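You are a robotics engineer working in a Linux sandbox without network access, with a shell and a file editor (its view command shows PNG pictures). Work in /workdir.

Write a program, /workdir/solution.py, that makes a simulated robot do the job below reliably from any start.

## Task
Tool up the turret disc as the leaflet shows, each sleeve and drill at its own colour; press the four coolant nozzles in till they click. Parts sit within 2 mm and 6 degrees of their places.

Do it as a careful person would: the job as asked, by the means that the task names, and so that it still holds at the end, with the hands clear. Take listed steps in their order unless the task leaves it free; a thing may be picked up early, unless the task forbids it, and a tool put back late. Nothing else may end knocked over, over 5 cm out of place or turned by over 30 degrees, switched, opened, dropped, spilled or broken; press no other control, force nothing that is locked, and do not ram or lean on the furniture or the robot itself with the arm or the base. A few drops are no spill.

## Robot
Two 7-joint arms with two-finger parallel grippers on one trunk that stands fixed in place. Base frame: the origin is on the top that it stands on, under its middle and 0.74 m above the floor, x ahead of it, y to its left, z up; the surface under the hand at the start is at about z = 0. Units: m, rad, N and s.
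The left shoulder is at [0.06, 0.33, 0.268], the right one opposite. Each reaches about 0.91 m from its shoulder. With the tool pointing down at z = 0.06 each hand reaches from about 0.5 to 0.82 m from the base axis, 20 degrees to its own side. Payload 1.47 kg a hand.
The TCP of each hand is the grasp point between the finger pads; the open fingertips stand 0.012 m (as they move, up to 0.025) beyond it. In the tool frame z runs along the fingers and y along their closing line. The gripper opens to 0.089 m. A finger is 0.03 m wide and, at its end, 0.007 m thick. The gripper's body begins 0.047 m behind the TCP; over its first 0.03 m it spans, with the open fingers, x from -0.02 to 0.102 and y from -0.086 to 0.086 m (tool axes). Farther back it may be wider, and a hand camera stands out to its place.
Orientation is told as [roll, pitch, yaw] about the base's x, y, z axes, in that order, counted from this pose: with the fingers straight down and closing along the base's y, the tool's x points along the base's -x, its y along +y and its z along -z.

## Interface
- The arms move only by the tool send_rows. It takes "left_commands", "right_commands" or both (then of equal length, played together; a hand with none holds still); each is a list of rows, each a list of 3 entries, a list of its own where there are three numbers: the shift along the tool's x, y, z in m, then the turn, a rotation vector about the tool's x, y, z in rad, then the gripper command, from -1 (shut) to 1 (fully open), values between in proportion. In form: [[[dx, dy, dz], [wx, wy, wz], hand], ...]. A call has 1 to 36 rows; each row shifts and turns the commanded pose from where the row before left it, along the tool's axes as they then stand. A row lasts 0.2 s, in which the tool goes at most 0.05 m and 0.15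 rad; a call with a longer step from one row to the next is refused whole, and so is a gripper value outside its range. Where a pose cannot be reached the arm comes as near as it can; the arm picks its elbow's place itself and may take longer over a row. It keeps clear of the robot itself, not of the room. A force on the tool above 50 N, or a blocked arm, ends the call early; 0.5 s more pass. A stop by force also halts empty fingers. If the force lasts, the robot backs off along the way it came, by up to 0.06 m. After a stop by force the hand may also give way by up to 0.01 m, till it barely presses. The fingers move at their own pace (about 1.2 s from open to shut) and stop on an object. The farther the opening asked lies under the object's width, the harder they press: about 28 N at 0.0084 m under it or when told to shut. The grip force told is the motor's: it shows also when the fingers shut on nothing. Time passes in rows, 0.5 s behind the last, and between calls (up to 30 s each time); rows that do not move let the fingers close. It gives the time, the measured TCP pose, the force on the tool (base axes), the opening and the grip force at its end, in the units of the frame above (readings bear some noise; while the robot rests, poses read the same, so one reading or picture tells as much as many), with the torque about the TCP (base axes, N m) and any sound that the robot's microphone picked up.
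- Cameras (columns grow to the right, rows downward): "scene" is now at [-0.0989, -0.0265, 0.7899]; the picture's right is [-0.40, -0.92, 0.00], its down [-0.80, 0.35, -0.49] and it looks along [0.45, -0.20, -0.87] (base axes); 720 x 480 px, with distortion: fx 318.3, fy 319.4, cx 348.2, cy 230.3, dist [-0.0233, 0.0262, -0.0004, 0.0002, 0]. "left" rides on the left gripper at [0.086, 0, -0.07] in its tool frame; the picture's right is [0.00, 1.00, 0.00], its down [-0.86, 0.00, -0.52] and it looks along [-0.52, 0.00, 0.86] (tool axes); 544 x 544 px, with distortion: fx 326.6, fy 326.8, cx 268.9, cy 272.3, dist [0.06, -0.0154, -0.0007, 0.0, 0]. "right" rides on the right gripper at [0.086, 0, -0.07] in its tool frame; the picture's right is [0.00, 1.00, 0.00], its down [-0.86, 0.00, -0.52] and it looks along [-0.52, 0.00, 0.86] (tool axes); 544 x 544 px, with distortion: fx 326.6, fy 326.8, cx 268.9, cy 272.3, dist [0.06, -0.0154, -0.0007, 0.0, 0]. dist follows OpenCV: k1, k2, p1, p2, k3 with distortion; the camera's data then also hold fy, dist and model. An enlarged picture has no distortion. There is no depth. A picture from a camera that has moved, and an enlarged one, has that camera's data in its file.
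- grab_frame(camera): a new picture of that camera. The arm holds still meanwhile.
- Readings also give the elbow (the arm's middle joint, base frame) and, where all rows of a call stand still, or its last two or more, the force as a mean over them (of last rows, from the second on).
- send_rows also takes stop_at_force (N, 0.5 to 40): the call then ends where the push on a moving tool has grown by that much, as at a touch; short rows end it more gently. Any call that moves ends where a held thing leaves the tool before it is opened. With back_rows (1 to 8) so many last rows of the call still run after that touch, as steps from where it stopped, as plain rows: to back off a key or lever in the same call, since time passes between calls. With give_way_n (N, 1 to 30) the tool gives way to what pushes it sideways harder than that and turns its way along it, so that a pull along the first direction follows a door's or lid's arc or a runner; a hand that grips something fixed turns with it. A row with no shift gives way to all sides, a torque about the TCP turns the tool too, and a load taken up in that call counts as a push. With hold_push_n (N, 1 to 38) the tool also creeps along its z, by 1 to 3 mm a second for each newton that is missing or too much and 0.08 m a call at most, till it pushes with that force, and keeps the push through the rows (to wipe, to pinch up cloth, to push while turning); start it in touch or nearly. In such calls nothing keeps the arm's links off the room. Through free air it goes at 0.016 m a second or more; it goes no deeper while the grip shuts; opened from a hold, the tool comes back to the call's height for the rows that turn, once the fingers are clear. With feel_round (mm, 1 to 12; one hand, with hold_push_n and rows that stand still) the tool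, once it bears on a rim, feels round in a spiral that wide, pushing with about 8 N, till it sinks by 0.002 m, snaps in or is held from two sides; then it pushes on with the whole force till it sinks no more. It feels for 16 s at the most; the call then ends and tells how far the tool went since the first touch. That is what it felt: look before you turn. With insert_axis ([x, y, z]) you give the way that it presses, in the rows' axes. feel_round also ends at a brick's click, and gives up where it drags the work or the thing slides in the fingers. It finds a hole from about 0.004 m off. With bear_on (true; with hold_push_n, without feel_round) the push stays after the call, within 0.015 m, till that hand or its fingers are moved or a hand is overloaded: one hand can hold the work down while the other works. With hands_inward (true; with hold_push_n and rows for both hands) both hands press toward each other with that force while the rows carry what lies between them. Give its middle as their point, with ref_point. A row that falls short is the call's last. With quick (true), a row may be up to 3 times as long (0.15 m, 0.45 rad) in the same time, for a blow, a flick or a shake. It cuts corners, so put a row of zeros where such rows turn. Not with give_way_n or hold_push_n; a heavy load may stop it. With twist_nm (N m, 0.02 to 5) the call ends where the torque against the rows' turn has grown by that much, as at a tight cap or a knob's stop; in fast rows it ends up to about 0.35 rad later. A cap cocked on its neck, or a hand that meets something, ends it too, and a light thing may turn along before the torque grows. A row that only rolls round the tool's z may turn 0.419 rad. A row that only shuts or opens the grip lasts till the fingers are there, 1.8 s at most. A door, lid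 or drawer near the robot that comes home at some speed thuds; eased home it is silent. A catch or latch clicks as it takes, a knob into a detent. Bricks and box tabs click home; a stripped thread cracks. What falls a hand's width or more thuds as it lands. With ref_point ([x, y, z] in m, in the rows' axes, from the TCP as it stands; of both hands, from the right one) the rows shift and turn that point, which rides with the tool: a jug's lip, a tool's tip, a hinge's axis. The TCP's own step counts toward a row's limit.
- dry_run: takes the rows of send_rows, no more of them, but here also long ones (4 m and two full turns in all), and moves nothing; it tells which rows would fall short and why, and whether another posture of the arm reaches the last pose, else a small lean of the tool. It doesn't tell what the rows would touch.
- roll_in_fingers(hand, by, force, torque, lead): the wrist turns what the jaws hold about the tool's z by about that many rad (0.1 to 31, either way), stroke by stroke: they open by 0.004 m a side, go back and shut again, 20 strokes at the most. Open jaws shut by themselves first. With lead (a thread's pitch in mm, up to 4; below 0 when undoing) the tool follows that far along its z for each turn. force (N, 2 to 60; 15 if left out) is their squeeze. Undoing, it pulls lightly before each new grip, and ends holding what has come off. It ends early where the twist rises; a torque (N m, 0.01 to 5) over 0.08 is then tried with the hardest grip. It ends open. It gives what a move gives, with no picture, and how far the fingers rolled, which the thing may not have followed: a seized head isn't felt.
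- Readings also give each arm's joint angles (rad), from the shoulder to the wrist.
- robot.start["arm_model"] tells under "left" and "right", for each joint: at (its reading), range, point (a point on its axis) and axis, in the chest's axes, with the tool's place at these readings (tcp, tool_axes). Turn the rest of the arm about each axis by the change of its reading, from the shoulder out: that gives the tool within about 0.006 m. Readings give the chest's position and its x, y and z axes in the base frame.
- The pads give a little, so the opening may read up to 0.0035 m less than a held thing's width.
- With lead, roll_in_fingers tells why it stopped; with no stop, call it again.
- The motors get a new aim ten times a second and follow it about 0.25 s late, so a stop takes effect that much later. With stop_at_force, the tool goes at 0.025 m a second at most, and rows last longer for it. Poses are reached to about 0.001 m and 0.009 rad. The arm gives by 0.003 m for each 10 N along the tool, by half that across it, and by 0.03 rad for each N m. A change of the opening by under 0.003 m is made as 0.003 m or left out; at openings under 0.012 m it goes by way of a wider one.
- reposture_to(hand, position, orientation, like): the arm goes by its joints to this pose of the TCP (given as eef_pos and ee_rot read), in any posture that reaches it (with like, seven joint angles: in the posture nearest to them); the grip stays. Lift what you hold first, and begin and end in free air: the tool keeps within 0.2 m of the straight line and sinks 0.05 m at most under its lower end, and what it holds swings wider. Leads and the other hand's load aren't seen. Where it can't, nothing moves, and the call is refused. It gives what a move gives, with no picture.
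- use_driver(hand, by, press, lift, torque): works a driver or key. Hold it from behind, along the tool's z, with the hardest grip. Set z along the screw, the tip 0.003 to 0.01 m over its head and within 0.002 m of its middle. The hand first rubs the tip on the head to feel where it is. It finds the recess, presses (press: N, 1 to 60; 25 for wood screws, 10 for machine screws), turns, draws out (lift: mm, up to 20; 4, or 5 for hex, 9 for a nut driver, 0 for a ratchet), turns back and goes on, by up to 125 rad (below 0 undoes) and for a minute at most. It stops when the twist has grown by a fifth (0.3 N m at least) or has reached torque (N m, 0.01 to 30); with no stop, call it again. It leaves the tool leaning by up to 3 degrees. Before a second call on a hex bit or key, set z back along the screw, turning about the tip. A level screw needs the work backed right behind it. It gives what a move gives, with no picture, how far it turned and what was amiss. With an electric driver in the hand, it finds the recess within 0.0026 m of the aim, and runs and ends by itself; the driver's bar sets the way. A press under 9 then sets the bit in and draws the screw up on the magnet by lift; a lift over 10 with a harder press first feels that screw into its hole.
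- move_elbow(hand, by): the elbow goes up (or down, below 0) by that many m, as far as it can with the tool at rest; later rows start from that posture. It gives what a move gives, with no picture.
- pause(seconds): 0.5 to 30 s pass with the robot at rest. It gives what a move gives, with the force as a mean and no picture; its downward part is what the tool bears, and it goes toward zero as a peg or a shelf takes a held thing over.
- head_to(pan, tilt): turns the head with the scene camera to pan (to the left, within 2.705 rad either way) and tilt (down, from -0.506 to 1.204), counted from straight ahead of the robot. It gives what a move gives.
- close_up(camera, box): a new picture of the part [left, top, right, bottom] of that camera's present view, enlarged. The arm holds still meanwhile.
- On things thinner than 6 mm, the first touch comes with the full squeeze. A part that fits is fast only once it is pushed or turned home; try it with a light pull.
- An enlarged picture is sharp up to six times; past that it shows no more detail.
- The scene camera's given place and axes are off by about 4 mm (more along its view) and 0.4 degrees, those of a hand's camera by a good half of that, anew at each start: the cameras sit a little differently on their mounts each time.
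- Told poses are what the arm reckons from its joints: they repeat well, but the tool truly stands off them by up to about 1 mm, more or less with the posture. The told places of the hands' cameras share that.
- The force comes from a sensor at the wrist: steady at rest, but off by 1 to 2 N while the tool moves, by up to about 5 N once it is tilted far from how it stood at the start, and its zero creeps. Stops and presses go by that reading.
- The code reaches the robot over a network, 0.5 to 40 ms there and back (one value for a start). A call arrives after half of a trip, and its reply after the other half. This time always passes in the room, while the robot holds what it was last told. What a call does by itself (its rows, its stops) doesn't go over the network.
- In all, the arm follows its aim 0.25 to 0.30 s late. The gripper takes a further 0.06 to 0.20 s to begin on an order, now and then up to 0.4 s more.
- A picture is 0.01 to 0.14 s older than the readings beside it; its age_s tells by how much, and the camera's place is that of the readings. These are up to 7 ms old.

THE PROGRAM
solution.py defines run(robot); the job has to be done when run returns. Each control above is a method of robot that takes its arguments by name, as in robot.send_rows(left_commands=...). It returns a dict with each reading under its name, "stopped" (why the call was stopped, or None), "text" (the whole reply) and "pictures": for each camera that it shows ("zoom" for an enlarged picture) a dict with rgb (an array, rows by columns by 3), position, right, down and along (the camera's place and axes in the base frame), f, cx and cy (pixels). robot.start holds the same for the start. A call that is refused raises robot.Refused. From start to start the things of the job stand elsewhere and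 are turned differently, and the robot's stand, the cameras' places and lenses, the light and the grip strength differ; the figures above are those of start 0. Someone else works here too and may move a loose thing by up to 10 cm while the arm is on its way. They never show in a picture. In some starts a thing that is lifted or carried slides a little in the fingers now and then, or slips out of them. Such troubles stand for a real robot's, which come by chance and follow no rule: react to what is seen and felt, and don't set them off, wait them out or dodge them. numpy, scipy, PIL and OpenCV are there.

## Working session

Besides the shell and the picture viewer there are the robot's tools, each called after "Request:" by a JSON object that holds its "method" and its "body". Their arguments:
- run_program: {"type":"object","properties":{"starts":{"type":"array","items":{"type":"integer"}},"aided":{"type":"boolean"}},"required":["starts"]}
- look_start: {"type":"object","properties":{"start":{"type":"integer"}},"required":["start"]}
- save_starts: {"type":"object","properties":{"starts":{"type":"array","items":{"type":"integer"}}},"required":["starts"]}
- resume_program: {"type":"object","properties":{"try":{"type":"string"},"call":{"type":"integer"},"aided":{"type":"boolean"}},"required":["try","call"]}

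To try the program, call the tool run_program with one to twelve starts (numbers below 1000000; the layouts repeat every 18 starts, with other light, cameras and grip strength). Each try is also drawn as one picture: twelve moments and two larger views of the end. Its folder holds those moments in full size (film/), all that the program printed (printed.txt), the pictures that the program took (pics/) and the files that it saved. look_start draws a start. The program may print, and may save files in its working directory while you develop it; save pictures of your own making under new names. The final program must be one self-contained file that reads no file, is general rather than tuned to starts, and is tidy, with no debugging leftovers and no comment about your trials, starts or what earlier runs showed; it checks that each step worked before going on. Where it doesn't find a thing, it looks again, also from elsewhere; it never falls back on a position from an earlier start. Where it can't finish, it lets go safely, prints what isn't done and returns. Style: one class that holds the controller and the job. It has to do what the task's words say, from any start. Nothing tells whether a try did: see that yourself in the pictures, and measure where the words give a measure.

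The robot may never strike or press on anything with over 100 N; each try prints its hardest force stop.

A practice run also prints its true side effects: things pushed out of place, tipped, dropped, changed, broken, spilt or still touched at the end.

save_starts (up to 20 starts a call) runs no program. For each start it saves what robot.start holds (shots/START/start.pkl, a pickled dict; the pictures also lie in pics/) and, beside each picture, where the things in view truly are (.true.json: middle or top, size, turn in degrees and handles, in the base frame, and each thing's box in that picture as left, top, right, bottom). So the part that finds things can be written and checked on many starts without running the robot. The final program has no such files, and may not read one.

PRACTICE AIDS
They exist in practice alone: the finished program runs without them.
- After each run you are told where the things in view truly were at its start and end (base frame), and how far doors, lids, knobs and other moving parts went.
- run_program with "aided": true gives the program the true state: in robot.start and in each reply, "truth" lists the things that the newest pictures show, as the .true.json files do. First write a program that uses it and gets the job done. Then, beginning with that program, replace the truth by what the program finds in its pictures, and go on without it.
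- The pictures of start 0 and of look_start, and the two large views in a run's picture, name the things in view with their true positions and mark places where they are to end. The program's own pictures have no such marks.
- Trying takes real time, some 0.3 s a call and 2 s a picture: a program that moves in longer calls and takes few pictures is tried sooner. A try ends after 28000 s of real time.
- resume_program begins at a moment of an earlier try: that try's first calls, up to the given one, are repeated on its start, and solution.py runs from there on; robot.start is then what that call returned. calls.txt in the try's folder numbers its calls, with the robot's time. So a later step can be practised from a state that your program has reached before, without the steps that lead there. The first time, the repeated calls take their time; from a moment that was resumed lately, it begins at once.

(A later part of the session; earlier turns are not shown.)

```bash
        self.opening = {hand: OPEN for hand in HANDS}
        self.calibrated = set()
        self.mount, self.shoulder = {}, {}
        chest = frame(robot.start["chest position"], np.transpose(robot.start["chest axes"]))
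        for hand in HANDS:
            picture = robot.start["pictures"][hand]
            axes = Rotation.from_matrix(np.transpose([picture[k] for k in ("right", "down", "along")])).as_matrix()
            self.mount[hand] = inverse(self.tool(hand)) @ frame(picture["position"], axes)
            self.shoulder[hand] = moved(chest, robot.start["arm_model"][hand]["point"][0])
        self.lens = {hand: robot.start["pictures"][hand] for hand in HANDS}
        column = make_shape(turned=[(0.07, 0, 0.055, 0.35)])
        self.columns = [Record(shape=column, pose=upright(*place[:2]))
                        for place in (chest[:3, 3], *self.shoulder.values())]

    def note(self, *words):
        pass

    # ------------------------------------------------------------ moving

    def tool(self, hand=None):
        hand = hand or self.hand
        axes = Rotation.from_euler("xyz", self.readings[hand + "_ee_rot"]).as_matrix() @ DOWN
        return frame(self.readings[hand + "_eef_pos"], axes)

    def force(self):
        return np.array(self.readings[self.hand + "_force"])

    def width(self):
        return self.readings[self.hand + "_gripper_width"]

    def row(self, step=np.zeros(6)):
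        return [list(map(float, step[:3])), list(map(float, step[3:])), float(2 * self.opening[self.hand] / OPEN - 1)]

    def rows_through(self, poses):
        poses = [self.tool()] + list(poses)
        return [self.row(step_of(inverse(a) @ b)) for a, b in zip(poses, poses[1:])]

    def send(self, rows, **options):
        """Plays rows; gives why they ended early, or None."""
        for first in range(0, len(rows), 36):
            reply = self.robot.send_rows(**{self.hand + "_commands": rows[first:first + 36]}, **options)
            self.readings = reply
            if reply["stopped"] or "out of reach" in reply["text"]:
                return reply["stopped"] or "out of reach"
        return None

    @staticmethod
    def straight(start, goal, pitch=0.03):
        turn = step_of(inverse(start) @ goal)[3:]
        shift = goal[:3, 3] - start[:3, 3]
        count = int(max(np.linalg.norm(shift) / pitch, np.linalg.norm(turn) / 0.1)) + 1
        return [frame(start[:3, 3] + shift * share, start[:3, :3] @ Rotation.from_rotvec(turn * share).as_matrix())
                for share in np.arange(1, count + 1) / count]

    def follow(self, poses):
        stopped = self.send(self.rows_through(poses) + [self.row()])
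        if stopped:
            raise Trouble(f"a move ended early ({stopped})")

    def shift_to(self, goal, pitch=0.03):
        self.follow(self.straight(self.tool(), goal, pitch))

    def settle_at(self, goal, ahead):
        """Corrects the pose till the point so far ahead of the TCP stands right."""
        for _ in range(4):
            self.shift_to(goal)
            miss = moved(goal, (0, 0, ahead)) - moved(self.tool(), (0, 0, ahead))
            self.note("settle", np.round(miss * 1000, 2), np.round(step_of(inverse(goal) @ self.tool())[3:], 4))
            if np.linalg.norm(miss[:2]) < 0.0003:
                return

    def set_opening(self, opening):
        self.opening[self.hand] = float(np.clip(opening, 0, OPEN))
        self.send([self.row()])

    def polar(self, pose, hand=None):
        """Bearing and distance from the shoulder, height, twist from that bearing, and tilt."""
        x, y = pose[:2, 3] - self.shoulder[hand or self.hand][:2]
        bearing = np.arctan2(y, x)
        return np.array([bearing, np.hypot(x, y), pose[2, 3], (yaw_of(pose) - bearing) % (2 * PI),
                         np.arctan2(pose[2, 0], -pose[2, 2])])

    def polar_now(self):
        place = self.polar(self.tool())
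        wrist = self.readings[self.hand + "_joint angles"][6]
        twist = PI - wrist if self.hand == "right" else PI + wrist
        place[3] = twist + wrapped(place[3] - twist)
        return place

    def from_polar(self, place):
        bearing, distance, z, twist, tilt = place
        x, y = self.shoulder[self.hand][:2] + distance * np.array([np.cos(bearing), np.sin(bearing)])
        return frame((x, y, z), tool_axes(bearing + twist, tilt))

    def sweep(self, places):
        poses = []
        for a, b in zip(places, places[1:]):
            change = np.asarray(b) - a
            length = np.linalg.norm(change[:3] * (max(a[1], b[1]), 1, 1))
            count = int(max(length / 0.04, np.hypot(change[0] + change[3], change[4]) / 0.14)) + 1
            poses += [self.from_polar(a + change * (i + 1) / count) for i in range(count)]
        return poses

    def in_reach(self, poses, keep=()):
        """Asks the robot whether it could pass these poses, thinned out but for those to keep."""
        spread = np.linspace(0, len(poses) - 1, min(len(poses), 35 - len(keep))).round().astype(int)
        rows = self.rows_through(poses[i] for i in sorted({*spread, *keep, len(poses) - 1}))
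        try:
            text = self.robot.dry_run(**{self.hand + "_commands": rows})["text"]
        except self.robot.Refused:
            return False
        if "fall short" in text:
            self.note(text)
        return "fall short" not in text

    def stretch(self, pose, hand=None):
        """About how far the wrist is from the shoulder."""
        arm = moved(pose, (0, 0, -0.247)) - self.shoulder[hand or self.hand]
        along = arm @ pose[:3, 2]
        return np.hypot(along, np.linalg.norm(arm - along * pose[:3, 2]) - 0.076)

    def outline(self, opening, part=None, in_hand=None):
        """Points all over the gripper and the part in it, in the tool frame."""
        points = [box_points(box, 0.008 if box[5] > -0.035 else 0.02) for box in gripper_boxes(opening)]
        if part:
            points += [moved(in_hand, part.shape.corners), moved(in_hand, part.shape.edges[::4, :3])]
        return np.vstack(points)

    def clearance(self, poses, points, without=()):
        """The least gap between those points, carried through the poses, and all that stands about."""
        cloud = np.vstack([moved(pose, points) for pose in poses])
        least = min(cloud[:, 2].min(), 0.03)
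        for thing in [*self.fixtures.values(), *self.parts, *self.columns]:
            if thing is self.held or thing.pose is None or any(thing is other for other in without):
                continue
            corners = moved(thing.pose, thing.shape.corners)
            near = cloud[((cloud > corners.min(0) - least) & (cloud < corners.max(0) + least)).all(1)]
            if len(near):
                local = moved(inverse(thing.pose), near)
                least = min([least] + [(local @ p[:, :3].T + p[:, 3]).max(1).min() for p in thing.shape.planes])
            if least <= 0:
                break
        return least

    def routes(self, start, goal, points, without=()):
        """Clear ways between two polar places, lowest first."""
        ends = min(self.clearance([self.from_polar(place)], points, without) for place in (start, goal))
        need = min(0.018, 0.8 * ends)
        low = max(start[2], goal[2])
        for rise, pull in itertools.product((0, 0.03, 0.06, 0.1, 0.15, 0.22), (False, True)):
            over = [np.r_[place[:2], low + rise, place[3:]] for place in (start, goal)]
            if pull:
                for place in over:
                    place[1] = np.clip(place[1], 0.27, 0.55)
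            poses = self.sweep([start, *over, goal])
            if max(map(self.stretch, poses)) < 0.648 and self.clearance(poses, points, without) >= need:
                yield poses

    def try_travel(self, goal):
        points = self.outline(self.width(), self.held, self.in_hand)
        for poses in itertools.islice(self.routes(self.polar_now(), self.polar(goal), points), 4):
            if self.in_reach(poses):
                self.follow(poses + [goal])
                return True
        return False

    def travel(self, goal):
        if not self.try_travel(goal):
            raise Trouble("there is no clear way")

    def rise(self):
        """Lifts the hand over everything on the table."""
        start = self.polar_now()
        if start[2] < 0.33:
            top = np.r_[start[0], np.clip(start[1], 0.27, 0.55), 0.35, start[3:]]
            self.follow(self.sweep([start, start + (0, 0, 0.02, 0, 0), top]))

    def side(self):
        return 1 if self.hand == "left" else -1

    def park(self):
        self.rise()
        start = self.polar_now()
        self.follow(self.sweep([start, np.array([self.side(), 0.33, 0.38, np.clip(start[3], 1, 2 * PI - 1), 0])]))

    def use(self, hand):
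        """Makes this the working hand, with the other one out of its way."""
        if hand != self.hand:
            self.park()
            self.hand = hand
        if hand not in self.calibrated:
            self.calibrate()

    # ------------------------------------------------------------ seeing

    def look(self, points=None):
        """A picture of the whole view, or enlarged round these points."""
        lens, tool = self.lens[self.hand], self.tool()
        size = lens["rgb"].shape[0]
        view = Record(eye=tool @ self.mount[self.hand], f=lens["f"], centre=np.array([lens["cx"], lens["cy"]]),
                      tool=tool, opening=self.width())
        box = [0, 0, size, size]
        if points is not None:
            uv = np.clip(project(view, points), 0, size)
            side = int(np.clip(np.ptp(uv, axis=0).max(), size / 5, size))
            left, top = np.clip((uv.min(0) + uv.max(0) - side) / 2, 0, size - side).astype(int)
            box = [int(left), int(top), int(left) + side, int(top) + side]
        picture = self.robot.close_up(camera=self.hand, box=box)["pictures"]["zoom"]
        view.f, view.centre = picture["f"], np.array([picture["cx"], picture["cy"]])
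        view.rgb = picture["rgb"].astype(np.float32)
        view.image = cv2.GaussianBlur(view.rgb, (0, 0), 0.7) * (120 / max(np.percentile(view.rgb, 75), 20))
        return view

    @staticmethod
    def around(pose, half, z0=0.0, z1=0.0):
        return moved(pose, prism(polygon(half, 8), z0, z1))

    def unhidden(self, view, points):
        """Which points lie in the picture with nothing known before them."""
        uv = project(view, points)
        seen = ((uv > 6) & (uv < len(view.rgb) - 7)).all(1)
        blinds = [(view.tool, [box_planes(box) for box in gripper_boxes(view.opening)[:-1]], 0.0015)]
        blinds += [(thing.pose, thing.shape.planes, -0.0002) for thing in [*self.fixtures.values(), *self.parts]
                   if thing.pose is not None]
        for pose, solids, margin in blinds:
            eye, local = moved(inverse(pose), view.eye[:3, 3]), moved(inverse(pose), points)
            nearly = 1 - 0.002 / np.linalg.norm(local - eye, axis=1)
            for planes in solids:
                outside = planes[:, :3] @ eye + planes[:, 3] - margin
                rate = (local - eye) @ planes[:, :3].T
                cross = -outside / np.where(np.abs(rate) < 1e-9, 1e-9, rate)
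                enter = np.where(rate < 0, cross, 0).max(1)
                leave = np.minimum(np.where(rate >= 0, cross, 1).min(1), nearly)
                seen &= enter >= leave
        return seen

    def edges_in(self, view, things):
        """The edges and the sides of turned sections that this view shows of the things."""
        found = []
        for thing in things:
            eye = moved(inverse(thing.pose), view.eye[:3, 3])
            edges = [thing.shape.edges]
            for r0, z0, r1, z1 in thing.shape.turned:
                share = (r0 + (r1 - r0) * (eye[2] - z0) / (z1 - z0)) / max(np.hypot(*eye[:2]), 1e-6)
                for sign in (-1, 1) if abs(share) < 0.9 else ():
                    angle = np.arctan2(eye[1], eye[0]) + sign * np.arccos(share)
                    out = np.array([np.cos(angle), np.sin(angle)])
                    edges.append(line_edge((*out * r0, z0), (*out * r1, z1)))
            edges = np.vstack(edges)
            found.append(np.c_[moved(thing.pose, edges[:, :3]), edges[:, 3:] @ thing.pose[:3, :3].T])
        edges = np.vstack(found)
        return edges[self.unhidden(view, edges[:, :3])]

    @staticmethod
    def linearise(view, edges, pivot):
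        """Where the edges lie in the picture, their normals, and how they move with a nudge about the pivot."""
        uv = project(view, edges[:, :3])
        along = project(view, edges[:, :3] + 1e-4 * edges[:, 3:]) - uv
        normal = along[:, ::-1] * (1, -1) / np.linalg.norm(along, axis=1, keepdims=True)
        local = moved(inverse(pivot), edges[:, :3])
        slopes = [(project(view, moved(pivot @ nudge(step), local)) - uv) / 1e-5 for step in 1e-5 * np.eye(6)]
        return uv, normal, np.stack(slopes, -1)

    def scan(self, view, edges, pivot, span):
        """The nudge within the span that lays the edges on most contrast, from coarse to fine."""
        edges = edges[::len(edges) // 350 + 1]
        best, span = np.zeros(6), np.array(span, float)
        while True:
            pose = pivot @ nudge(best)
            change = pose @ inverse(pivot)
            uv, normal, slopes = self.linearise(
                view, np.c_[moved(change, edges[:, :3]), edges[:, 3:] @ change[:3, :3].T], pose)
            pixels = span * np.sqrt((slopes ** 2).sum(1).mean(0))
            scale = 1.0
            while np.prod(2 * np.round(pixels / scale) + 1) > 5000:
                scale *= 1.2
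            counts = np.round(pixels / scale).astype(int)
            pitch = span / np.maximum(counts, 1)
            steps = np.array(list(itertools.product(*[range(-n, n + 1) for n in counts]))) * pitch
            small = cv2.GaussianBlur(view.image, (0, 0), 0.7 * scale)
            dx, dy = (cv2.Sobel(small, -1, *order) * scale / 8 for order in ((1, 0), (0, 1)))
            tensor = np.dstack([(dx * dx).sum(2), (dx * dy).sum(2), (dy * dy).sum(2)])
            xx, xy, yy = sample(tensor, uv + np.einsum("nij,kj->kni", slopes, steps)).transpose(2, 0, 1)
            across = xx * normal[:, 0] ** 2 + 2 * xy * normal[:, 0] * normal[:, 1] + yy * normal[:, 1] ** 2
            across, along = np.sqrt(np.abs(across)), np.sqrt(np.abs(xx + yy - across))
            score = (np.maximum(across - 1.5 * along, 0) / (across + 5)).mean(1)
            best = step_of(nudge(best) @ nudge(steps[score.argmax()]))
            if scale == 1.0:
                return best
            span = np.where(counts > 0, np.minimum(1.6 * pitch, 0.7 * span), span)

    @staticmethod
    def offsets(view, uv, normal, window):
        """For each edge point, how far along its normal the picture has an edge, and whether it has one."""
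        steps = np.arange(-window - 1, window + 1.01, 0.5)
        line = uv[:, None] + normal[:, None] * steps[:, None]
        aside = normal[:, None, ::-1] * (1, -1)
        profile = sum(sample(view.image, line + shift * aside) for shift in (-1.5, 0, 1.5)) / 3
        contrast = np.linalg.norm(profile[:, 2:] - profile[:, :-2], axis=2)
        before, here, after = contrast[:, :-2], contrast[:, 1:-1], contrast[:, 2:]
        peaks = np.where((here >= before) & (here > after), here, 0)
        index = np.arange(len(uv)), peaks.argmax(1)
        between = 0.5 * (before - after)[index] / np.minimum((before - 2 * here + after)[index], -1e-6)
        return steps[2:-2][index[1]] + 0.5 * np.clip(between, -1, 1), peaks[index] > 3.5

    def fit(self, view, things, pivot, span, doubt):
        """Moves the things as one onto their edges in the view; gives the share of edges that agree.

        span is how far to search, doubt how far each of the six freedoms is likely to be off,
        both about the pivot.
        """
        def shift(step):
            change = pivot @ nudge(step) @ inverse(pivot)
            for thing in things:
                thing.pose = change @ thing.pose
            return change @ pivot

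        edges = self.edges_in(view, things)
        if len(edges) < 25:
            return 0.0
        total = self.scan(view, edges, pivot, span)
        pivot = shift(total)
        for window in (3.0, 2.0, 1.5, 1.5):
            edges = self.edges_in(view, things)
            if len(edges) < 25:
                return 0.0
            uv, normal, slopes = self.linearise(view, edges, pivot)
            offset, found = self.offsets(view, uv, normal, window)
            rates, step = np.einsum("ni,nij->nj", normal, slopes), np.zeros(6)
            for _ in range(5):
                weighted = rates.T * found / (1 + ((offset - rates @ step) / (0.3 * window)) ** 2)
                stiff = 1 / np.square(doubt)
                step = np.linalg.solve(weighted @ rates + np.diag(stiff), weighted @ offset - stiff * total)
            total = total + step
            pivot = shift(step)
        agree = float((found & (np.abs(offset - rates @ step) < 1.0)).mean())
        self.note("fit", things[0].name, len(edges), round(agree, 2), np.round(total * 1000, 2))
        return agree

    def group(self, fixture):
        return [fixture] + [part for part in self.parts if part.on is fixture]

    def fit_or_keep(self, view, things, pivot, span, doubt, enough):
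        before = [thing.pose for thing in things]
        if self.fit(view, things, pivot, span, doubt) >= enough:
            return True
        for thing, pose in zip(things, before):
            thing.pose = pose
        return False

    def stand_level(self, fixture, at):
        """Takes the lean and the height error out of a fixture's pose, keeping a place on it where it is."""
        local = inverse(fixture.pose) @ at
        change = upright(*at[:3, 3], yaw_of(at)) @ inverse(fixture.pose @ local)
        for thing in self.group(fixture):
            thing.pose = change @ thing.pose

    def measure(self, view, fixture, local, span=0.004, enough=0.4):
        """Measures a fixture with all that is on it, best at a place given in its own frame."""
        turn = min(0.12, 8 * span)
        doubt = (2 * span, 2 * span, 0.002, 0.002, 0.002, turn)
        good = self.fit_or_keep(view, self.group(fixture), fixture.pose @ local, (span, span, 0, 0, 0, turn), doubt,
                                enough)
        self.stand_level(fixture, fixture.pose @ local)
        return good

    # ------------------------------------------------------------ finding the things

    @staticmethod
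    def pattern(name, pitch):
        """How a fixture looks from above, and the height at which to compare it."""
        half, z = {"disc": ((0.1, 0.1), HUB_TOP), "rack": ((0.07, 0.135), 0.032),
                   "block": ((0.065, 0.145), BLOCK_TOP)}.get(name, ((0.06, 0.15), 0.052))
        x, y = np.meshgrid(*[np.arange(-round(h / pitch), round(h / pitch) + 1) * pitch for h in half])
        image = np.full((*x.shape, 3), PAINT["steel" if name == "disc" else "table"], np.float32)

        def spot(centre, radius, paint):
            image[np.hypot(x - centre[0], y - centre[1]) < radius] = PAINT[paint]

        if name == "disc":
            spot((0, 0), 0.073, "hub")
            for number in range(1, 9):
                spot(station_pose(number)[:2, 3], 0.01, "hole")
            for colour, number in COLOUR_STATIONS.items():
                spot(station_pose(number, NOZZLE_CIRCLE)[:2, 3], 0.013, colour)
        elif name in CARRIERS:
            image[(abs(x) < 0.04) & (abs(y) < 0.13)] = PAINT["carrier"]
            for slot, kind in zip(CARRIER_SLOTS, CARRIERS[name]):
                spot((0, slot), 0.017 if kind == "stopper" else 0.024, kind)
        else:
            image[(abs(x) < (0.05 if name == "rack" else 0.035)) & (abs(y) < 0.115)] = PAINT["wood"]
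            for slot, colour in zip(RACK_SLOTS, SLEEVES):
                if name == "rack":
                    spot((SLEEVE_ROW, slot), 0.017, colour)
                else:
                    spot((0, slot), 0.007, "print")
        return cv2.GaussianBlur(colour_features(image), (0, 0), 1.0), z

    def spot_fixture(self, view, name):
        """The best match of a fixture's colours in a wide view: its likeness and pose."""
        pitch = 0.006
        pattern, z = self.pattern(name, pitch)
        features = cv2.GaussianBlur(colour_features(view.rgb), (0, 0), 2.0)
        features -= np.median(features, axis=(0, 1))
        middle = view.eye[:3, 3] + view.eye[:3, 2] * (z - view.eye[2, 3]) / view.eye[2, 2]
        grid = np.stack(np.meshgrid(*[np.arange(-0.54, 0.541, pitch)] * 2, [0.0]), -1)[:, :, 0]
        best = (-1.0, None)
        for yaw in np.arange(0, 2 * PI, PI / 30):
            plane = upright(*middle, yaw)
            uv = project(view, moved(plane, grid)).astype(np.float32)
            above = cv2.remap(features, uv[..., 0], uv[..., 1], cv2.INTER_LINEAR)
            above += np.random.default_rng(0).normal(0, 0.04, above.shape).astype(np.float32)
            _, likeness, _, (column, line) = cv2.minMaxLoc(cv2.matchTemplate(above, pattern, cv2.TM_CCOEFF_NORMED))
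            if likeness > best[0]:
                x, y, _ = moved(plane, grid[line + pattern.shape[0] // 2, column + pattern.shape[1] // 2])
                best = (likeness, upright(x, y, 0, yaw))
        return best

    def spot_leaflet(self, views):
        """The leaflet's pose, from its eight drawings; it faces the robot from behind the disc."""
        across, up = (g.ravel() for g in np.meshgrid(np.linspace(-0.2, 0.2, 33), np.linspace(0.03, 0.85, 19)))
        inked = np.hypot((across % 0.102 - 0.051) / 0.046, np.minimum(abs(up - 0.2), abs(up - 0.64)) / 0.135) < 1
        ink = inked * np.where((across > 0) & (up < 0.4) | (across < -0.1) & (up > 0.4), 1.0, 0.55)
        face = np.c_[across, -0.094 + 0.15 * up, 0.262 * up]
        shades = [cv2.GaussianBlur(colour_features(view.rgb)[..., 0], (0, 0), 3.0) for view in views]

        def likeness(poses):
            cloud = np.array([moved(pose, face) for pose in poses])
            scores = []
            for view, shade in zip(views, shades):
                uv = project(view, cloud)
                seen = ((uv > 0) & (uv < len(shade))).all(2) & (uv[..., 1] < 0.6 * len(shade))
                count = np.maximum(seen.sum(1, keepdims=True), 1)
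                a, b = ((v - (v * seen).sum(1, keepdims=True) / count) * seen for v in (-sample(shade, uv)[..., 0], ink))
                scores.append((a * b).sum(1) / np.sqrt((a * a).sum(1) * (b * b).sum(1) + 1e-6) * seen.mean(1) ** 0.5)
            return np.max(scores, 0)

        best = self.fixtures["disc"].pose @ upright(-0.26, 0, 0, PI / 2)
        for shift, turn, count in ((0.18, 0.5, 9), (0.02, 0.06, 4)):
            shifts = np.linspace(-shift, shift, 2 * count + 1)
            poses = [best @ upright(x, y, 0, yaw) for x in shifts for y in shifts[2:-2] for yaw in np.linspace(-turn, turn, 9)]
            scores = likeness(poses)
            best = poses[scores.argmax()]
        return scores.max(), best

    def stock(self, name, pose):
        """Enters a fixture with the parts that it holds."""
        fixture = self.fixtures[name] = Record(name=name, shape=self.shapes[name], pose=pose, inspected=False)
        slots = []
        if name in CARRIERS:
            slots = [(kind, upright(0, y, CARRIER_TOP)) for kind, y in zip(CARRIERS[name], CARRIER_SLOTS)]
        elif name == "rack":
            slots = [("nozzle", upright(NOZZLE_ROW, y, RACK_TOP)) for y in RACK_SLOTS]
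            slots += [(colour + " sleeve", upright(SLEEVE_ROW, y, RACK_TOP)) for colour, y in zip(SLEEVES, RACK_SLOTS)]
        elif name == "block":
            slots = [("green drill", upright(0, y, DRILL_FOOT)) for y in RACK_SLOTS]
        self.parts += [Record(name=kind, shape=self.shapes[kind], pose=pose @ slot, on=fixture, home=fixture, slot=slot)
                       for kind, slot in slots]

    def survey_views(self):
        """Wide views from above: first where the hands work, then farther round."""
        stops = [("left", -0.6, 0.42), ("right", -0.9, 0.42), ("right", -0.1, 0.42), ("right", 0.7, 0.42),
                 ("right", 0.5, 0.25), ("right", -0.4, 0.25), ("right", 0.2, 0.52), ("left", -1.0, 0.3),
                 ("left", 0.1, 0.42), ("left", 0.9, 0.42)]
        for hand, bearing, distance in stops:
            if hand != self.hand:
                self.park()
                self.hand = hand
            self.rise()
            self.follow(self.sweep([self.polar_now(), np.array([bearing, distance, 0.46, PI / 2, 0.2])]))
            yield self.look()

    def survey(self):
        names = ["disc", "rack", "block", *CARRIERS]
        best, views = {name: (0.0, None) for name in names}, []
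        self.hand = "left"
        for view in self.survey_views():
            views.append(view)
            for name in names:
                found = self.spot_fixture(view, name)
                self.note("spot", name, round(found[0], 2), np.round(step_of(found[1]), 3)[[0, 1, 5]])
                best[name] = max(best[name], found, key=lambda match: match[0])
            if len(views) >= 4 and min(likeness for likeness, _ in best.values()) > 0.7:
                break
        missing = [name for name in names if best[name][0] < 0.55]
        if missing:
            raise Trouble("not found: " + ", ".join(missing))
        for name in names:
            self.stock(name, best[name][1])
        likeness, pose = self.spot_leaflet(views)
        self.note("leaflet", likeness, np.round(step_of(pose), 3))
        if likeness > 0.3:
            self.stock("leaflet", pose)

    def view_from(self, point, distance, yaws, tilt=0.0):
        """Brings the camera to face a point, with the first of these tool yaws that can be had."""
        mount = self.mount[self.hand]
        for yaw in yaws:
            axes = tool_axes(yaw, tilt)
            goal = frame(point - axes @ moved(mount, (0, 0.1 * distance * -1, distance)), axes)
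            place = self.polar(goal)
            if (0.25 < place[3] < 2 * PI - 0.25 and place[1] > 0.18 and self.stretch(goal) < 0.635
                    and self.clearance([goal], self.outline(self.width())) > 0.02 and self.try_travel(goal)):
                return True
        return False

    def inspect(self, fixture):
        """Measures a fixture from nearby, seen across its length, and tells its sleeves or drills by colour."""
        top = upright(z=fixture.shape.top)
        across = yaw_of(fixture.pose)
        bearing = self.polar(fixture.pose)[0]
        yaws = sorted((across + turn for turn in np.arange(8) * PI / 4),
                      key=lambda yaw: 3 * abs(np.sin(yaw - across)) - np.cos(yaw - bearing))
        for yaw in yaws:
            if not self.view_from(moved(fixture.pose, top[:3, 3]), 0.32, [yaw]):
                continue
            half_x, half_y = np.add(fixture.shape.half, 0.025)
            view = self.look(moved(fixture.pose @ top, level(rectangle(-half_x, half_x, -half_y, half_y), 0)))
            if self.measure(view, fixture, top, 0.02) and self.tell_colours(view, fixture):
                fixture.inspected = True
                return
        raise Trouble(f"the {fixture.name} could not be measured")

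    def tell_colours(self, view, fixture):
        kind = {"rack": "sleeve", "block": "drill"}.get(fixture.name)
        if not kind or fixture.inspected:
            return True
        parts = [part for part in self.group(fixture) if part.name.endswith(kind)]
        features = colour_features(view.rgb)
        bright = features[features[..., 0] > np.percentile(features[..., 0], 70)]
        grey = np.median(bright[:, 1:], axis=0)
        misfit = []
        for part in parts:
            spots = level(polygon(0.013, 12), FLANGE)
            if kind == "drill":
                toward = moved(inverse(part.pose), view.eye[:3, 3])[:2]
                spots = np.array([(*toward * 0.0065 / np.linalg.norm(toward), z) for z in (0.042, 0.043, 0.044)])
            tint = np.median(sample(features, project(view, moved(part.pose, spots))), axis=0)[1:] - grey
            wanted = np.array([colour_features(PAINT[colour])[1:] for colour in DRILLS])
            misfit.append(np.abs(wrapped(np.arctan2(*wanted.T) - np.arctan2(*tint))))
        order = linear_sum_assignment(misfit)[1]
        self.note("colours", np.round(misfit, 2).tolist())
        if np.array(misfit)[range(len(parts)), order].max() > 0.6:
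            return False
        for part, index in zip(parts, order):
            part.name = f"{list(DRILLS)[index]} {kind}"
            part.shape = self.shapes[part.name]
        return True

    def calibrate(self):
        """Finds how the camera sits on the hand, from views of the disc with the wrist turned."""
        disc = self.fixtures["disc"]
        top = upright(z=HUB_TOP)
        self.inspect(disc)
        marks = level(np.vstack([polygon(0.09, 8), polygon(0.045, 4)]), HUB_TOP)
        centre = self.polar(disc.pose)
        records = []
        for height, twist, tilt in ((0.30, 0.6, 0.3), (0.19, 0.6, 0), (0.19, 2.3, 0), (0.19, 4.0, 0), (0.19, 5.7, 0),
                                    (0.30, 5.7, 0), (0.30, 4.0, 0.3), (0.30, 2.3, 0)):
            goal = self.from_polar((centre[0], min(centre[1], 0.6), height, twist, tilt))
            if self.clearance([goal], self.outline(self.width())) < 0.02 or not self.try_travel(goal):
                continue
            view = self.look(self.around(disc.pose @ top, 0.11))
            things = self.group(disc)
            before = [thing.pose for thing in things]
            if self.fit(view, things, disc.pose @ top, (0.008, 0.008, 0, 0, 0, 0.03), [0.01] * 3 + [0.03] * 3) > 0.4:
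                shown = marks[self.unhidden(view, moved(disc.pose, marks))]
                records.append((view, shown, project(view, moved(disc.pose, shown))))
            for thing, pose in zip(things, before):
                thing.pose = pose
        if len(records) < 3:
            raise Trouble("the camera could not be calibrated")
        mount = self.mount[self.hand]
        doubt = np.array([0.002] * 3 + [0.005] * 3 + [0.02, 0.02, 0.0006, 0.002, 0.002, 0.1])

        def misfit(x):
            errors = [x / doubt]
            for view, shown, uv in records:
                view.eye = view.tool @ mount @ nudge(x[:6])
                errors.append((project(view, moved(pose @ nudge(x[6:]), shown)) - uv).ravel() / view.f / 0.002)
            return np.concatenate(errors)

        pose = upright(*disc.pose[:2, 3], 0, yaw_of(disc.pose))
        result = least_squares(misfit, np.zeros(12), x_scale=doubt)
        self.note("calibrated", len(records), np.round(result.x * 1000, 2), np.round(result.fun[12:].std(), 3))
        self.mount[self.hand] = mount @ nudge(result.x[:6])
        self.calibrated.add(self.hand)

    # ------------------------------------------------------------ handling a part

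    @staticmethod
    def grasp(part, turn, tilt):
        """The tool's pose in the part's frame."""
        axes = tool_axes(turn, tilt)
        tips = np.array([0, 0, part.shape.tips + 0.015 * abs(np.sin(tilt))])
        return frame(tips - axes[:, 2] * fingertip(part.shape.width), axes)

    @staticmethod
    def jaw_gap(part):
        return part.shape.width + (0.007 if part.name in BIT_ENDS else 0.012)

    def strain(self, pose):
        """How ill a pose suits the arm; infinite where it cannot be had."""
        _, distance, _, twist, _ = self.polar(pose)
        wrist = np.linalg.norm((moved(pose, (0, 0, -0.2)) - self.shoulder[self.hand])[:2])
        stretch = max(self.stretch(pose), self.stretch(raised(pose, 0.07)))
        if stretch > 0.646 or wrist < 0.15 or abs(twist - PI) > PI - 0.15:
            return np.inf
        return (max(stretch - 0.62, 0) * 60 + max(0.2 - wrist, 0) * 30 + max(abs(twist - PI) - 2.4, 0)
                + max(0.24 - distance, 0) * 15 * max(np.cos(twist), 0))

    def options(self, part, seat):
        """Ways to take the part and to set it on its seat, the best first: (grasp, turn on the seat)."""
        def cost(pose):
            strain = self.strain(pose)
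            if strain == np.inf:
                return strain
            room = self.clearance([pose, raised(pose, 0.02)], points, [part])
            above = self.clearance([raised(pose, 0.05), raised(pose, 0.08)], points, [part])
            return np.inf if min(room, above) < 0.0012 else strain + 0.002 / room + 0.004 / above

        points = self.outline(self.jaw_gap(part))
        turns = (0, PI) if part.name in BIT_ENDS else np.arange(12) * PI / 6
        for tilts in ((0,), (0.2, -0.2), (0.4, -0.4)):
            found = []
            for tilt in tilts:
                grasps = [self.grasp(part, turn, tilt) for turn in turns]
                takes = [cost(part.pose @ grasp) for grasp in grasps]
                puts = [cost(seat @ grasp) for grasp in grasps]
                for i, j in itertools.product(range(len(turns)), repeat=2):
                    if (i == j or not part.shape.keyed) and takes[i] + puts[j] < np.inf:
                        twist = self.polar(part.pose @ grasps[i])[3]
                        swing = abs(twist - self.polar(seat @ grasps[j])[3]) + abs(twist - self.polar_now()[3])
                        askew = 0.3 * abs(np.sin(turns[i])) * part.shape.keyed
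                        found.append((takes[i] + puts[j] + 0.05 * swing + askew, grasps[i], turns[j] - turns[i]))
            found.sort(key=lambda option: option[0])
            yield from [option[1:] for option in found[:4]]

    @staticmethod
    def hover_height(part):
        return max(0.06, part.shape.top - part.shape.tips + 0.025)

    def plan(self, part, seat):
        """A grasp and a turn on the seat that the working hand can reach all the way."""
        for grasp, turn in self.options(part, seat):
            take, put = part.pose @ grasp, seat @ upright(yaw=turn) @ grasp
            over_take, over_put = raised(take, self.hover_height(part)), raised(put, 0.06)
            there = next(self.routes(self.polar_now(), self.polar(over_take), self.outline(self.jaw_gap(part))), None)
            carried = self.outline(part.shape.width, part, inverse(grasp))
            back = next(self.routes(self.polar(over_take), self.polar(over_put), carried, [part]), None)
            if there and back:
                poses = there + [take, over_take] + back + [put]
                if self.in_reach(poses, [len(there) - 1, len(there), len(there) + 1, len(poses) - 2]):
                    return grasp, turn
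        return None

    def pick(self, part, grasp):
        shape = part.shape
        self.opening[self.hand] = self.jaw_gap(part)
        self.travel(raised(part.pose @ grasp, self.hover_height(part)))
        view = self.look(self.around(part.pose, 0.055, 0, shape.top))
        if not self.measure(view, part.on, inverse(part.on.pose) @ part.pose):
            raise Trouble(f"the {part.name} is not where it was")
        turn = 0.1 if shape.keyed else 1e-6
        if not self.fit_or_keep(view, [part], part.pose, (0.001, 0.001, 0, 0, 0, turn),
                                (0.0005, 0.0005, 1e-5, 1e-4, 1e-4, turn), 0.3):
            raise Trouble(f"the {part.name} is not to be seen")
        take = part.pose @ grasp
        self.settle_at(raised(take, shape.top - shape.tips + 0.004), 0.02)
        stopped = self.send(self.rows_through(self.straight(self.tool(), take, 0.005)) + [self.row()], stop_at_force=8)
        self.note("down", stopped, self.force(), np.round(step_of(inverse(take) @ self.tool()) * 1000, 2))
        if stopped:
            raise Trouble(f"the fingers met something at the {part.name}")
        self.in_hand = inverse(self.tool()) @ part.pose
        self.in_hand[1, 3] = 0
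        self.set_opening(0)
        self.note("shut", self.width(), self.readings[self.hand + "_finger_force"], self.force(),
                  np.round(step_of(inverse(take) @ self.tool()) * 1000, 2))
        if abs(self.width() - shape.width) > 0.005:
            raise Trouble(f"the {part.name} is not in the fingers")
        self.held, part.on = part, None
        self.follow(self.straight(self.tool(), raised(take, 0.04), 0.008) + [raised(take, self.hover_height(part))])

    def measure_held(self):
        part = self.held
        part.pose = self.tool() @ self.in_hand
        view = self.look(self.around(part.pose, part.shape.width / 2 + 0.012, -part.shape.stem, part.shape.top))
        pivot = frame(moved(part.pose, (0, 0, part.shape.tips + 0.005)), view.tool[:3, :3])
        turn = 0.05 if part.name == "boring holder" else 1e-4
        self.fit(view, [part], pivot, (0.003, 0, 0.003, 0, 0.05, 0), (0.002, 0.0005, 0.002, 0.003, 0.05, turn))

    def lower(self, goal, rim):
        """Lowers the tool toward a pose till it bears on something; gives how far above that it stands."""
        heights, height = [], self.tool()[2, 3] - goal[2, 3]
        while height > -0.004:
            height -= 0.0015 if height < 0.012 or abs(height - rim) < 0.005 else 0.004
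            heights.append(height)
        start = self.tool()
        base = raised(start, goal[2, 3] - start[2, 3])
        stopped = self.send(self.rows_through(raised(base, height) for height in heights), stop_at_force=6)
        left = self.tool()[2, 3] - goal[2, 3]
        self.note("lower", stopped, round(left * 1000, 2), self.force(), self.readings[self.hand + "_torque"],
                  np.round(step_of(inverse(goal) @ self.tool()) * 1000, 2))
        return left

    def put(self, local):
        part, disc = self.held, self.fixtures["disc"]
        depth = part.shape.stem or BORE_TOP + FLANGE - BORE_FLOOR
        self.travel(raised(disc.pose @ local @ inverse(self.in_hand), max(0.06, depth + 0.025)))
        part.pose = self.tool() @ self.in_hand
        view = self.look(self.around(raised(disc.pose @ local, depth - part.shape.stem), 0.06))
        if not self.measure(view, disc, local):
            raise Trouble("the disc is not where it was")
        self.measure_held()
        goal = disc.pose @ local @ inverse(self.in_hand)
        self.settle_at(raised(goal, depth + 0.004), self.in_hand[2, 3] + part.shape.stem)
        left = self.lower(goal, depth)
        if part.name == "nozzle" and left < 0.005:
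            self.send([self.row()] * 10, hold_push_n=36)
            self.note("press", self.readings["text"].replace("\n", "; "), self.tool()[2, 3] - goal[2, 3])
        elif left > 0.002:
            raise Trouble(f"the {part.name} does not go in")
        self.set_opening(self.jaw_gap(part))
        self.held, part.on, part.pose = None, disc, disc.pose @ local
        self.shift_to(raised(goal, self.hover_height(part)), 0.02)
        view = self.look(self.around(part.pose, 0.055, 0, part.shape.top))
        self.measure(view, disc, local)
        self.fit(view, [part], part.pose, (0.001, 0.001, 0.002, 0, 0, 0), (0.001, 0.001, 0.003, 0.01, 0.01, 0.05 if part.shape.keyed else 1e-5))
        part.pose = disc.pose @ local

    def mount_part(self, name, local):
        disc = self.fixtures["disc"]
        source = "rack" if name == "nozzle" or "sleeve" in name else "block" if "drill" in name else None
        for hand in sorted(HANDS, key=lambda hand: hand != self.hand):
            self.use(hand)
            if source and not self.fixtures[source].inspected:
                self.inspect(self.fixtures[source])
            part = next(part for part in self.parts if part.name == name and part.on is not disc)
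            if not part.on.inspected:
                self.inspect(part.on)
            plan = self.plan(part, disc.pose @ local)
            if plan:
                self.note("=====", name, hand, np.round(self.polar(part.pose @ plan[0]), 2),
                          np.round(self.polar(disc.pose @ local @ upright(yaw=plan[1]) @ plan[0]), 2))
                self.pick(part, plan[0])
                self.put(local @ upright(yaw=plan[1]))
                return
        raise Trouble(f"neither hand reaches the {name}")

    def steps(self):
        colours = COLOUR_STATIONS.items()
        return ([("nozzle", station_pose(n, NOZZLE_CIRCLE, HUB_TOP)) for _, n in colours]
                + [(name, station_pose(n)) for name, n in HOLDER_STATIONS.items()]
                + [("boring holder", station_pose(n)) for _, n in colours]
                + [(colour + " sleeve", station_pose(n, z=DISC_TOP + BORE_TOP)) for colour, n in colours]
                + [(colour + " drill", station_pose(n, z=DISC_TOP + BORE_FLOOR)) for colour, n in colours])

    def run(self):
        try:
            self.park()
            self.survey()
            for name, local in self.steps():
                self.mount_part(name, local)
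        except Trouble as trouble:
            print("Not done:", trouble)
            return
        self.park()


def run(robot):
    TurretJob(robot).run()
EOF
cat > dev.py <<'EOF'


# ================= development wrapper (not part of the final program)
import time as _time, pickle as _pickle, os as _os, traceback as _tb
class DevJob(TurretJob):
    def __init__(self, robot):
        self.logf = open("log.txt", "w"); self.nv = 0; self.t0 = _time.time()
        np.set_printoptions(suppress=True, linewidth=200)
        super().__init__(robot)
    def note(self, *words):
        print(f"[{self.readings.get('clock', 0):.0f}s c{getattr(self.robot, 'n', 0)} v{self.nv}]", *words, file=self.logf, flush=True)
    def look(self, points=None):
        view = super().look(points); self.nv += 1; view.n = self.nv; view.k = 0
        return view
    def fit(self, view, things, pivot, span, doubt, *a, **k):
        allthings = [*self.fixtures.values(), *self.parts]
        state = dict(view={k_: v for k_, v in vars(view).items() if k_ not in ('rgb', 'image')}, things=[(t.name, t.pose) for t in allthings],
                     idx=[next(i for i, t in enumerate(allthings) if t is x) for x in things], pivot=pivot, span=span, doubt=doubt, a=a, k=k)
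        r = super().fit(view, things, pivot, span, doubt, *a, **k)
        _os.makedirs("fits", exist_ok=True)
        if view.k == 0: cv2.imwrite(f"fits/{view.n:03d}.jpg", view.rgb[:, :, ::-1], [1, 97])
        state['after'] = [t.pose for t in things]; state['r'] = r
        _pickle.dump(state, open(f"fits/{view.n:03d}_{view.k}.pkl", "wb")); view.k += 1
        return r
class _Count:
    def __init__(self, robot): self.r = robot; self.n = 0; self.start = robot.start; self.Refused = robot.Refused; self.f = open("replies.txt", "w")
    def __getattr__(self, name):
        def call(**k):
            self.n += 1; rep = getattr(self.r, name)(**k)
            extra = [l for l in rep['text'].split('\n') if not l.startswith(('left_', 'right_', 'chest', 'head', 'clock', 'left joints', 'right joints'))]
            h = 'left' if 'left_commands' in k or k.get('hand') == 'left' else 'right'
            if name not in ('close_up',):
                print(self.n, name, h, {a: (len(b) if 'commands' in a else b) for a, b in k.items()}, rep.get('clock'), rep.get(h + '_eef_pos'), rep.get(h + '_ee_rot'), 'F', rep.get(h + '_force'),
                  'w', rep.get(h + '_gripper_width'), rep.get(h + '_finger_force'), 'j', rep.get(h + '_joint angles'), rep['stopped'], extra, file=self.f, flush=True)
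            return rep
        return call
def run(robot):
    job = DevJob(_Count(robot))
    try:
        job.run()
    except Exception:
        job.note(_tb.format_exc()); print(_tb.format_exc()[-600:])
    job.note("real time", _time.time() - job.t0, "cpu", _time.process_time())
EOF
cat > build <<'EOF'
#!/bin/bash
cd /workdir
if [ "$1" = final ]; then cp job.py solution.py; else cat job.py dev.py $1 > solution.py; fi
python3 -m py_compile solution.py
EOF
chmod +x build; ./build
cat > t_survey.py <<'EOF'
import sys,time,pickle; from job import *
import geo
class Fake:
    def __init__(s,n): s.start=pickle.load(open(f'shots/{n}/start.pkl','rb'))
def mkview(pic):
    p,A=geo.frame(pic); K=np.array([[pic['f'],0,pic['cx']],[0,pic['f'],pic['cy']],[0,0,1]])
    rgb=cv2.undistort(pic['rgb'],K,pic['dist']).astype(np.float32)
    return Record(eye=frame(p,A),f=pic['f'],centre=np.array([pic['cx'],pic['cy']]),rgb=rgb)
if __name__=='__main__':
  for s in (1,2):
    j=TurretJob(Fake(s)); V=[mkview(geo.load(f'runs/006_start{s}/{n}.pkl')) for n in ('L0','R0','R1','R2')]
    for name in ["disc", "rack", "block", *CARRIERS]:
        t=time.time(); r=[j.spot_fixture(v,name) for v in V]
        print(name,[(round(a,2),*np.round(step_of(b),3)[[0,1,5]].tolist()) for a,b in r],round(time.time()-t,1))
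        j.stock(name,max(r,key=lambda m:m[0])[1])
    t=time.time(); a,b=j.spot_leaflet(V); print(a,step_of(b).round(3),time.time()-t)
EOF
python3 t_survey.py
```

```text
disc [(0.39, 0.319, 0.058, -2.199), (0.35, 0.38, -0.308, 2.932), (0.45, 0.482, -0.24, 0.209), (0.68, 0.334, -0.12, -2.409)] 1.5
rack [(0.42, 0.165, 0.24, 2.409), (0.86, 0.682, -0.298, -0.628), (0.91, 0.682, -0.297, -0.628), (0.57, 0.107, 0.155, 2.094)] 1.4
block [(0.46, 0.111, 0.175, 2.618), (0.57, 0.682, -0.318, 2.723), (0.58, 0.686, -0.303, -0.419), (0.67, 0.102, 0.16, 2.304)] 1.4
gold carrier [(0.57, 0.282, 0.051, -1.047), (0.35, 0.646, -0.429, -2.094), (0.44, 0.49, -0.208, 2.304), (0.67, 0.232, 0.023, 2.199)] 1.4
orange carrier [(0.46, 0.445, -0.126, -2.199), (0.44, 0.443, -0.261, -0.838), (0.68, 0.446, -0.248, -0.838), (0.4, 0.463, 0.228, -2.618)] 1.4
0.5944871292107625 [ 0.523  0.098  0.     0.     0.    -0.743] 0.5730648040771484
disc [(0.32, 0.818, 0.046, -1.676), (0.37, 0.297, -0.451, -0.733), (0.75, 0.355, -0.22, 3.142), (0.45, 0.353, -0.215, 3.142)] 1.4
rack [(0.62, 0.472, 0.126, 1.361), (0.91, 0.406, -0.625, -1.571), (0.56, 0.472, 0.117, 1.361), (0.6, 0.478, 0.129, 1.361)] 1.4
block [(0.83, 0.472, 0.132, 1.571), (0.62, 0.408, -0.633, -1.361), (0.61, 0.475, 0.119, -1.571), (0.8, 0.473, 0.136, 1.571)] 1.3
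gold carrier [(0.68, 0.312, 0.01, -1.676), (0.39, 0.34, -0.461, 2.409), (0.54, 0.329, -0.418, 1.152), (0.77, 0.251, 0.023, 1.466)] 1.4
orange carrier [(0.35, 0.371, 0.004, 1.466), (0.56, 0.27, -0.423, -1.78), (0.82, 0.28, -0.396, -1.99), (0.37, 0.251, 0.023, -1.676)] 1.5
0.5682664119464662 [ 0.57  -0.205  0.    -0.    -0.    -1.601] 0.510155439376831
```

```bash
cd /workdir; ls; wc -l job.py dev.py; cat build
```

```text
__pycache__
base.py
build
cal0.npy
dev.py
geo.py
job.py
m2.py
m3.py
m_disc.py
m_grip.py
m_parts.py
mont.py
pics
runs
shots
solution.py
start0
t_survey.py
v
 1031 job.py
   43 dev.py
 1074 total
#!/bin/bash
cd /workdir
if [ "$1" = final ]; then cp job.py solution.py; else cat job.py dev.py $1 > solution.py; fi
python3 -m py_compile solution.py
```

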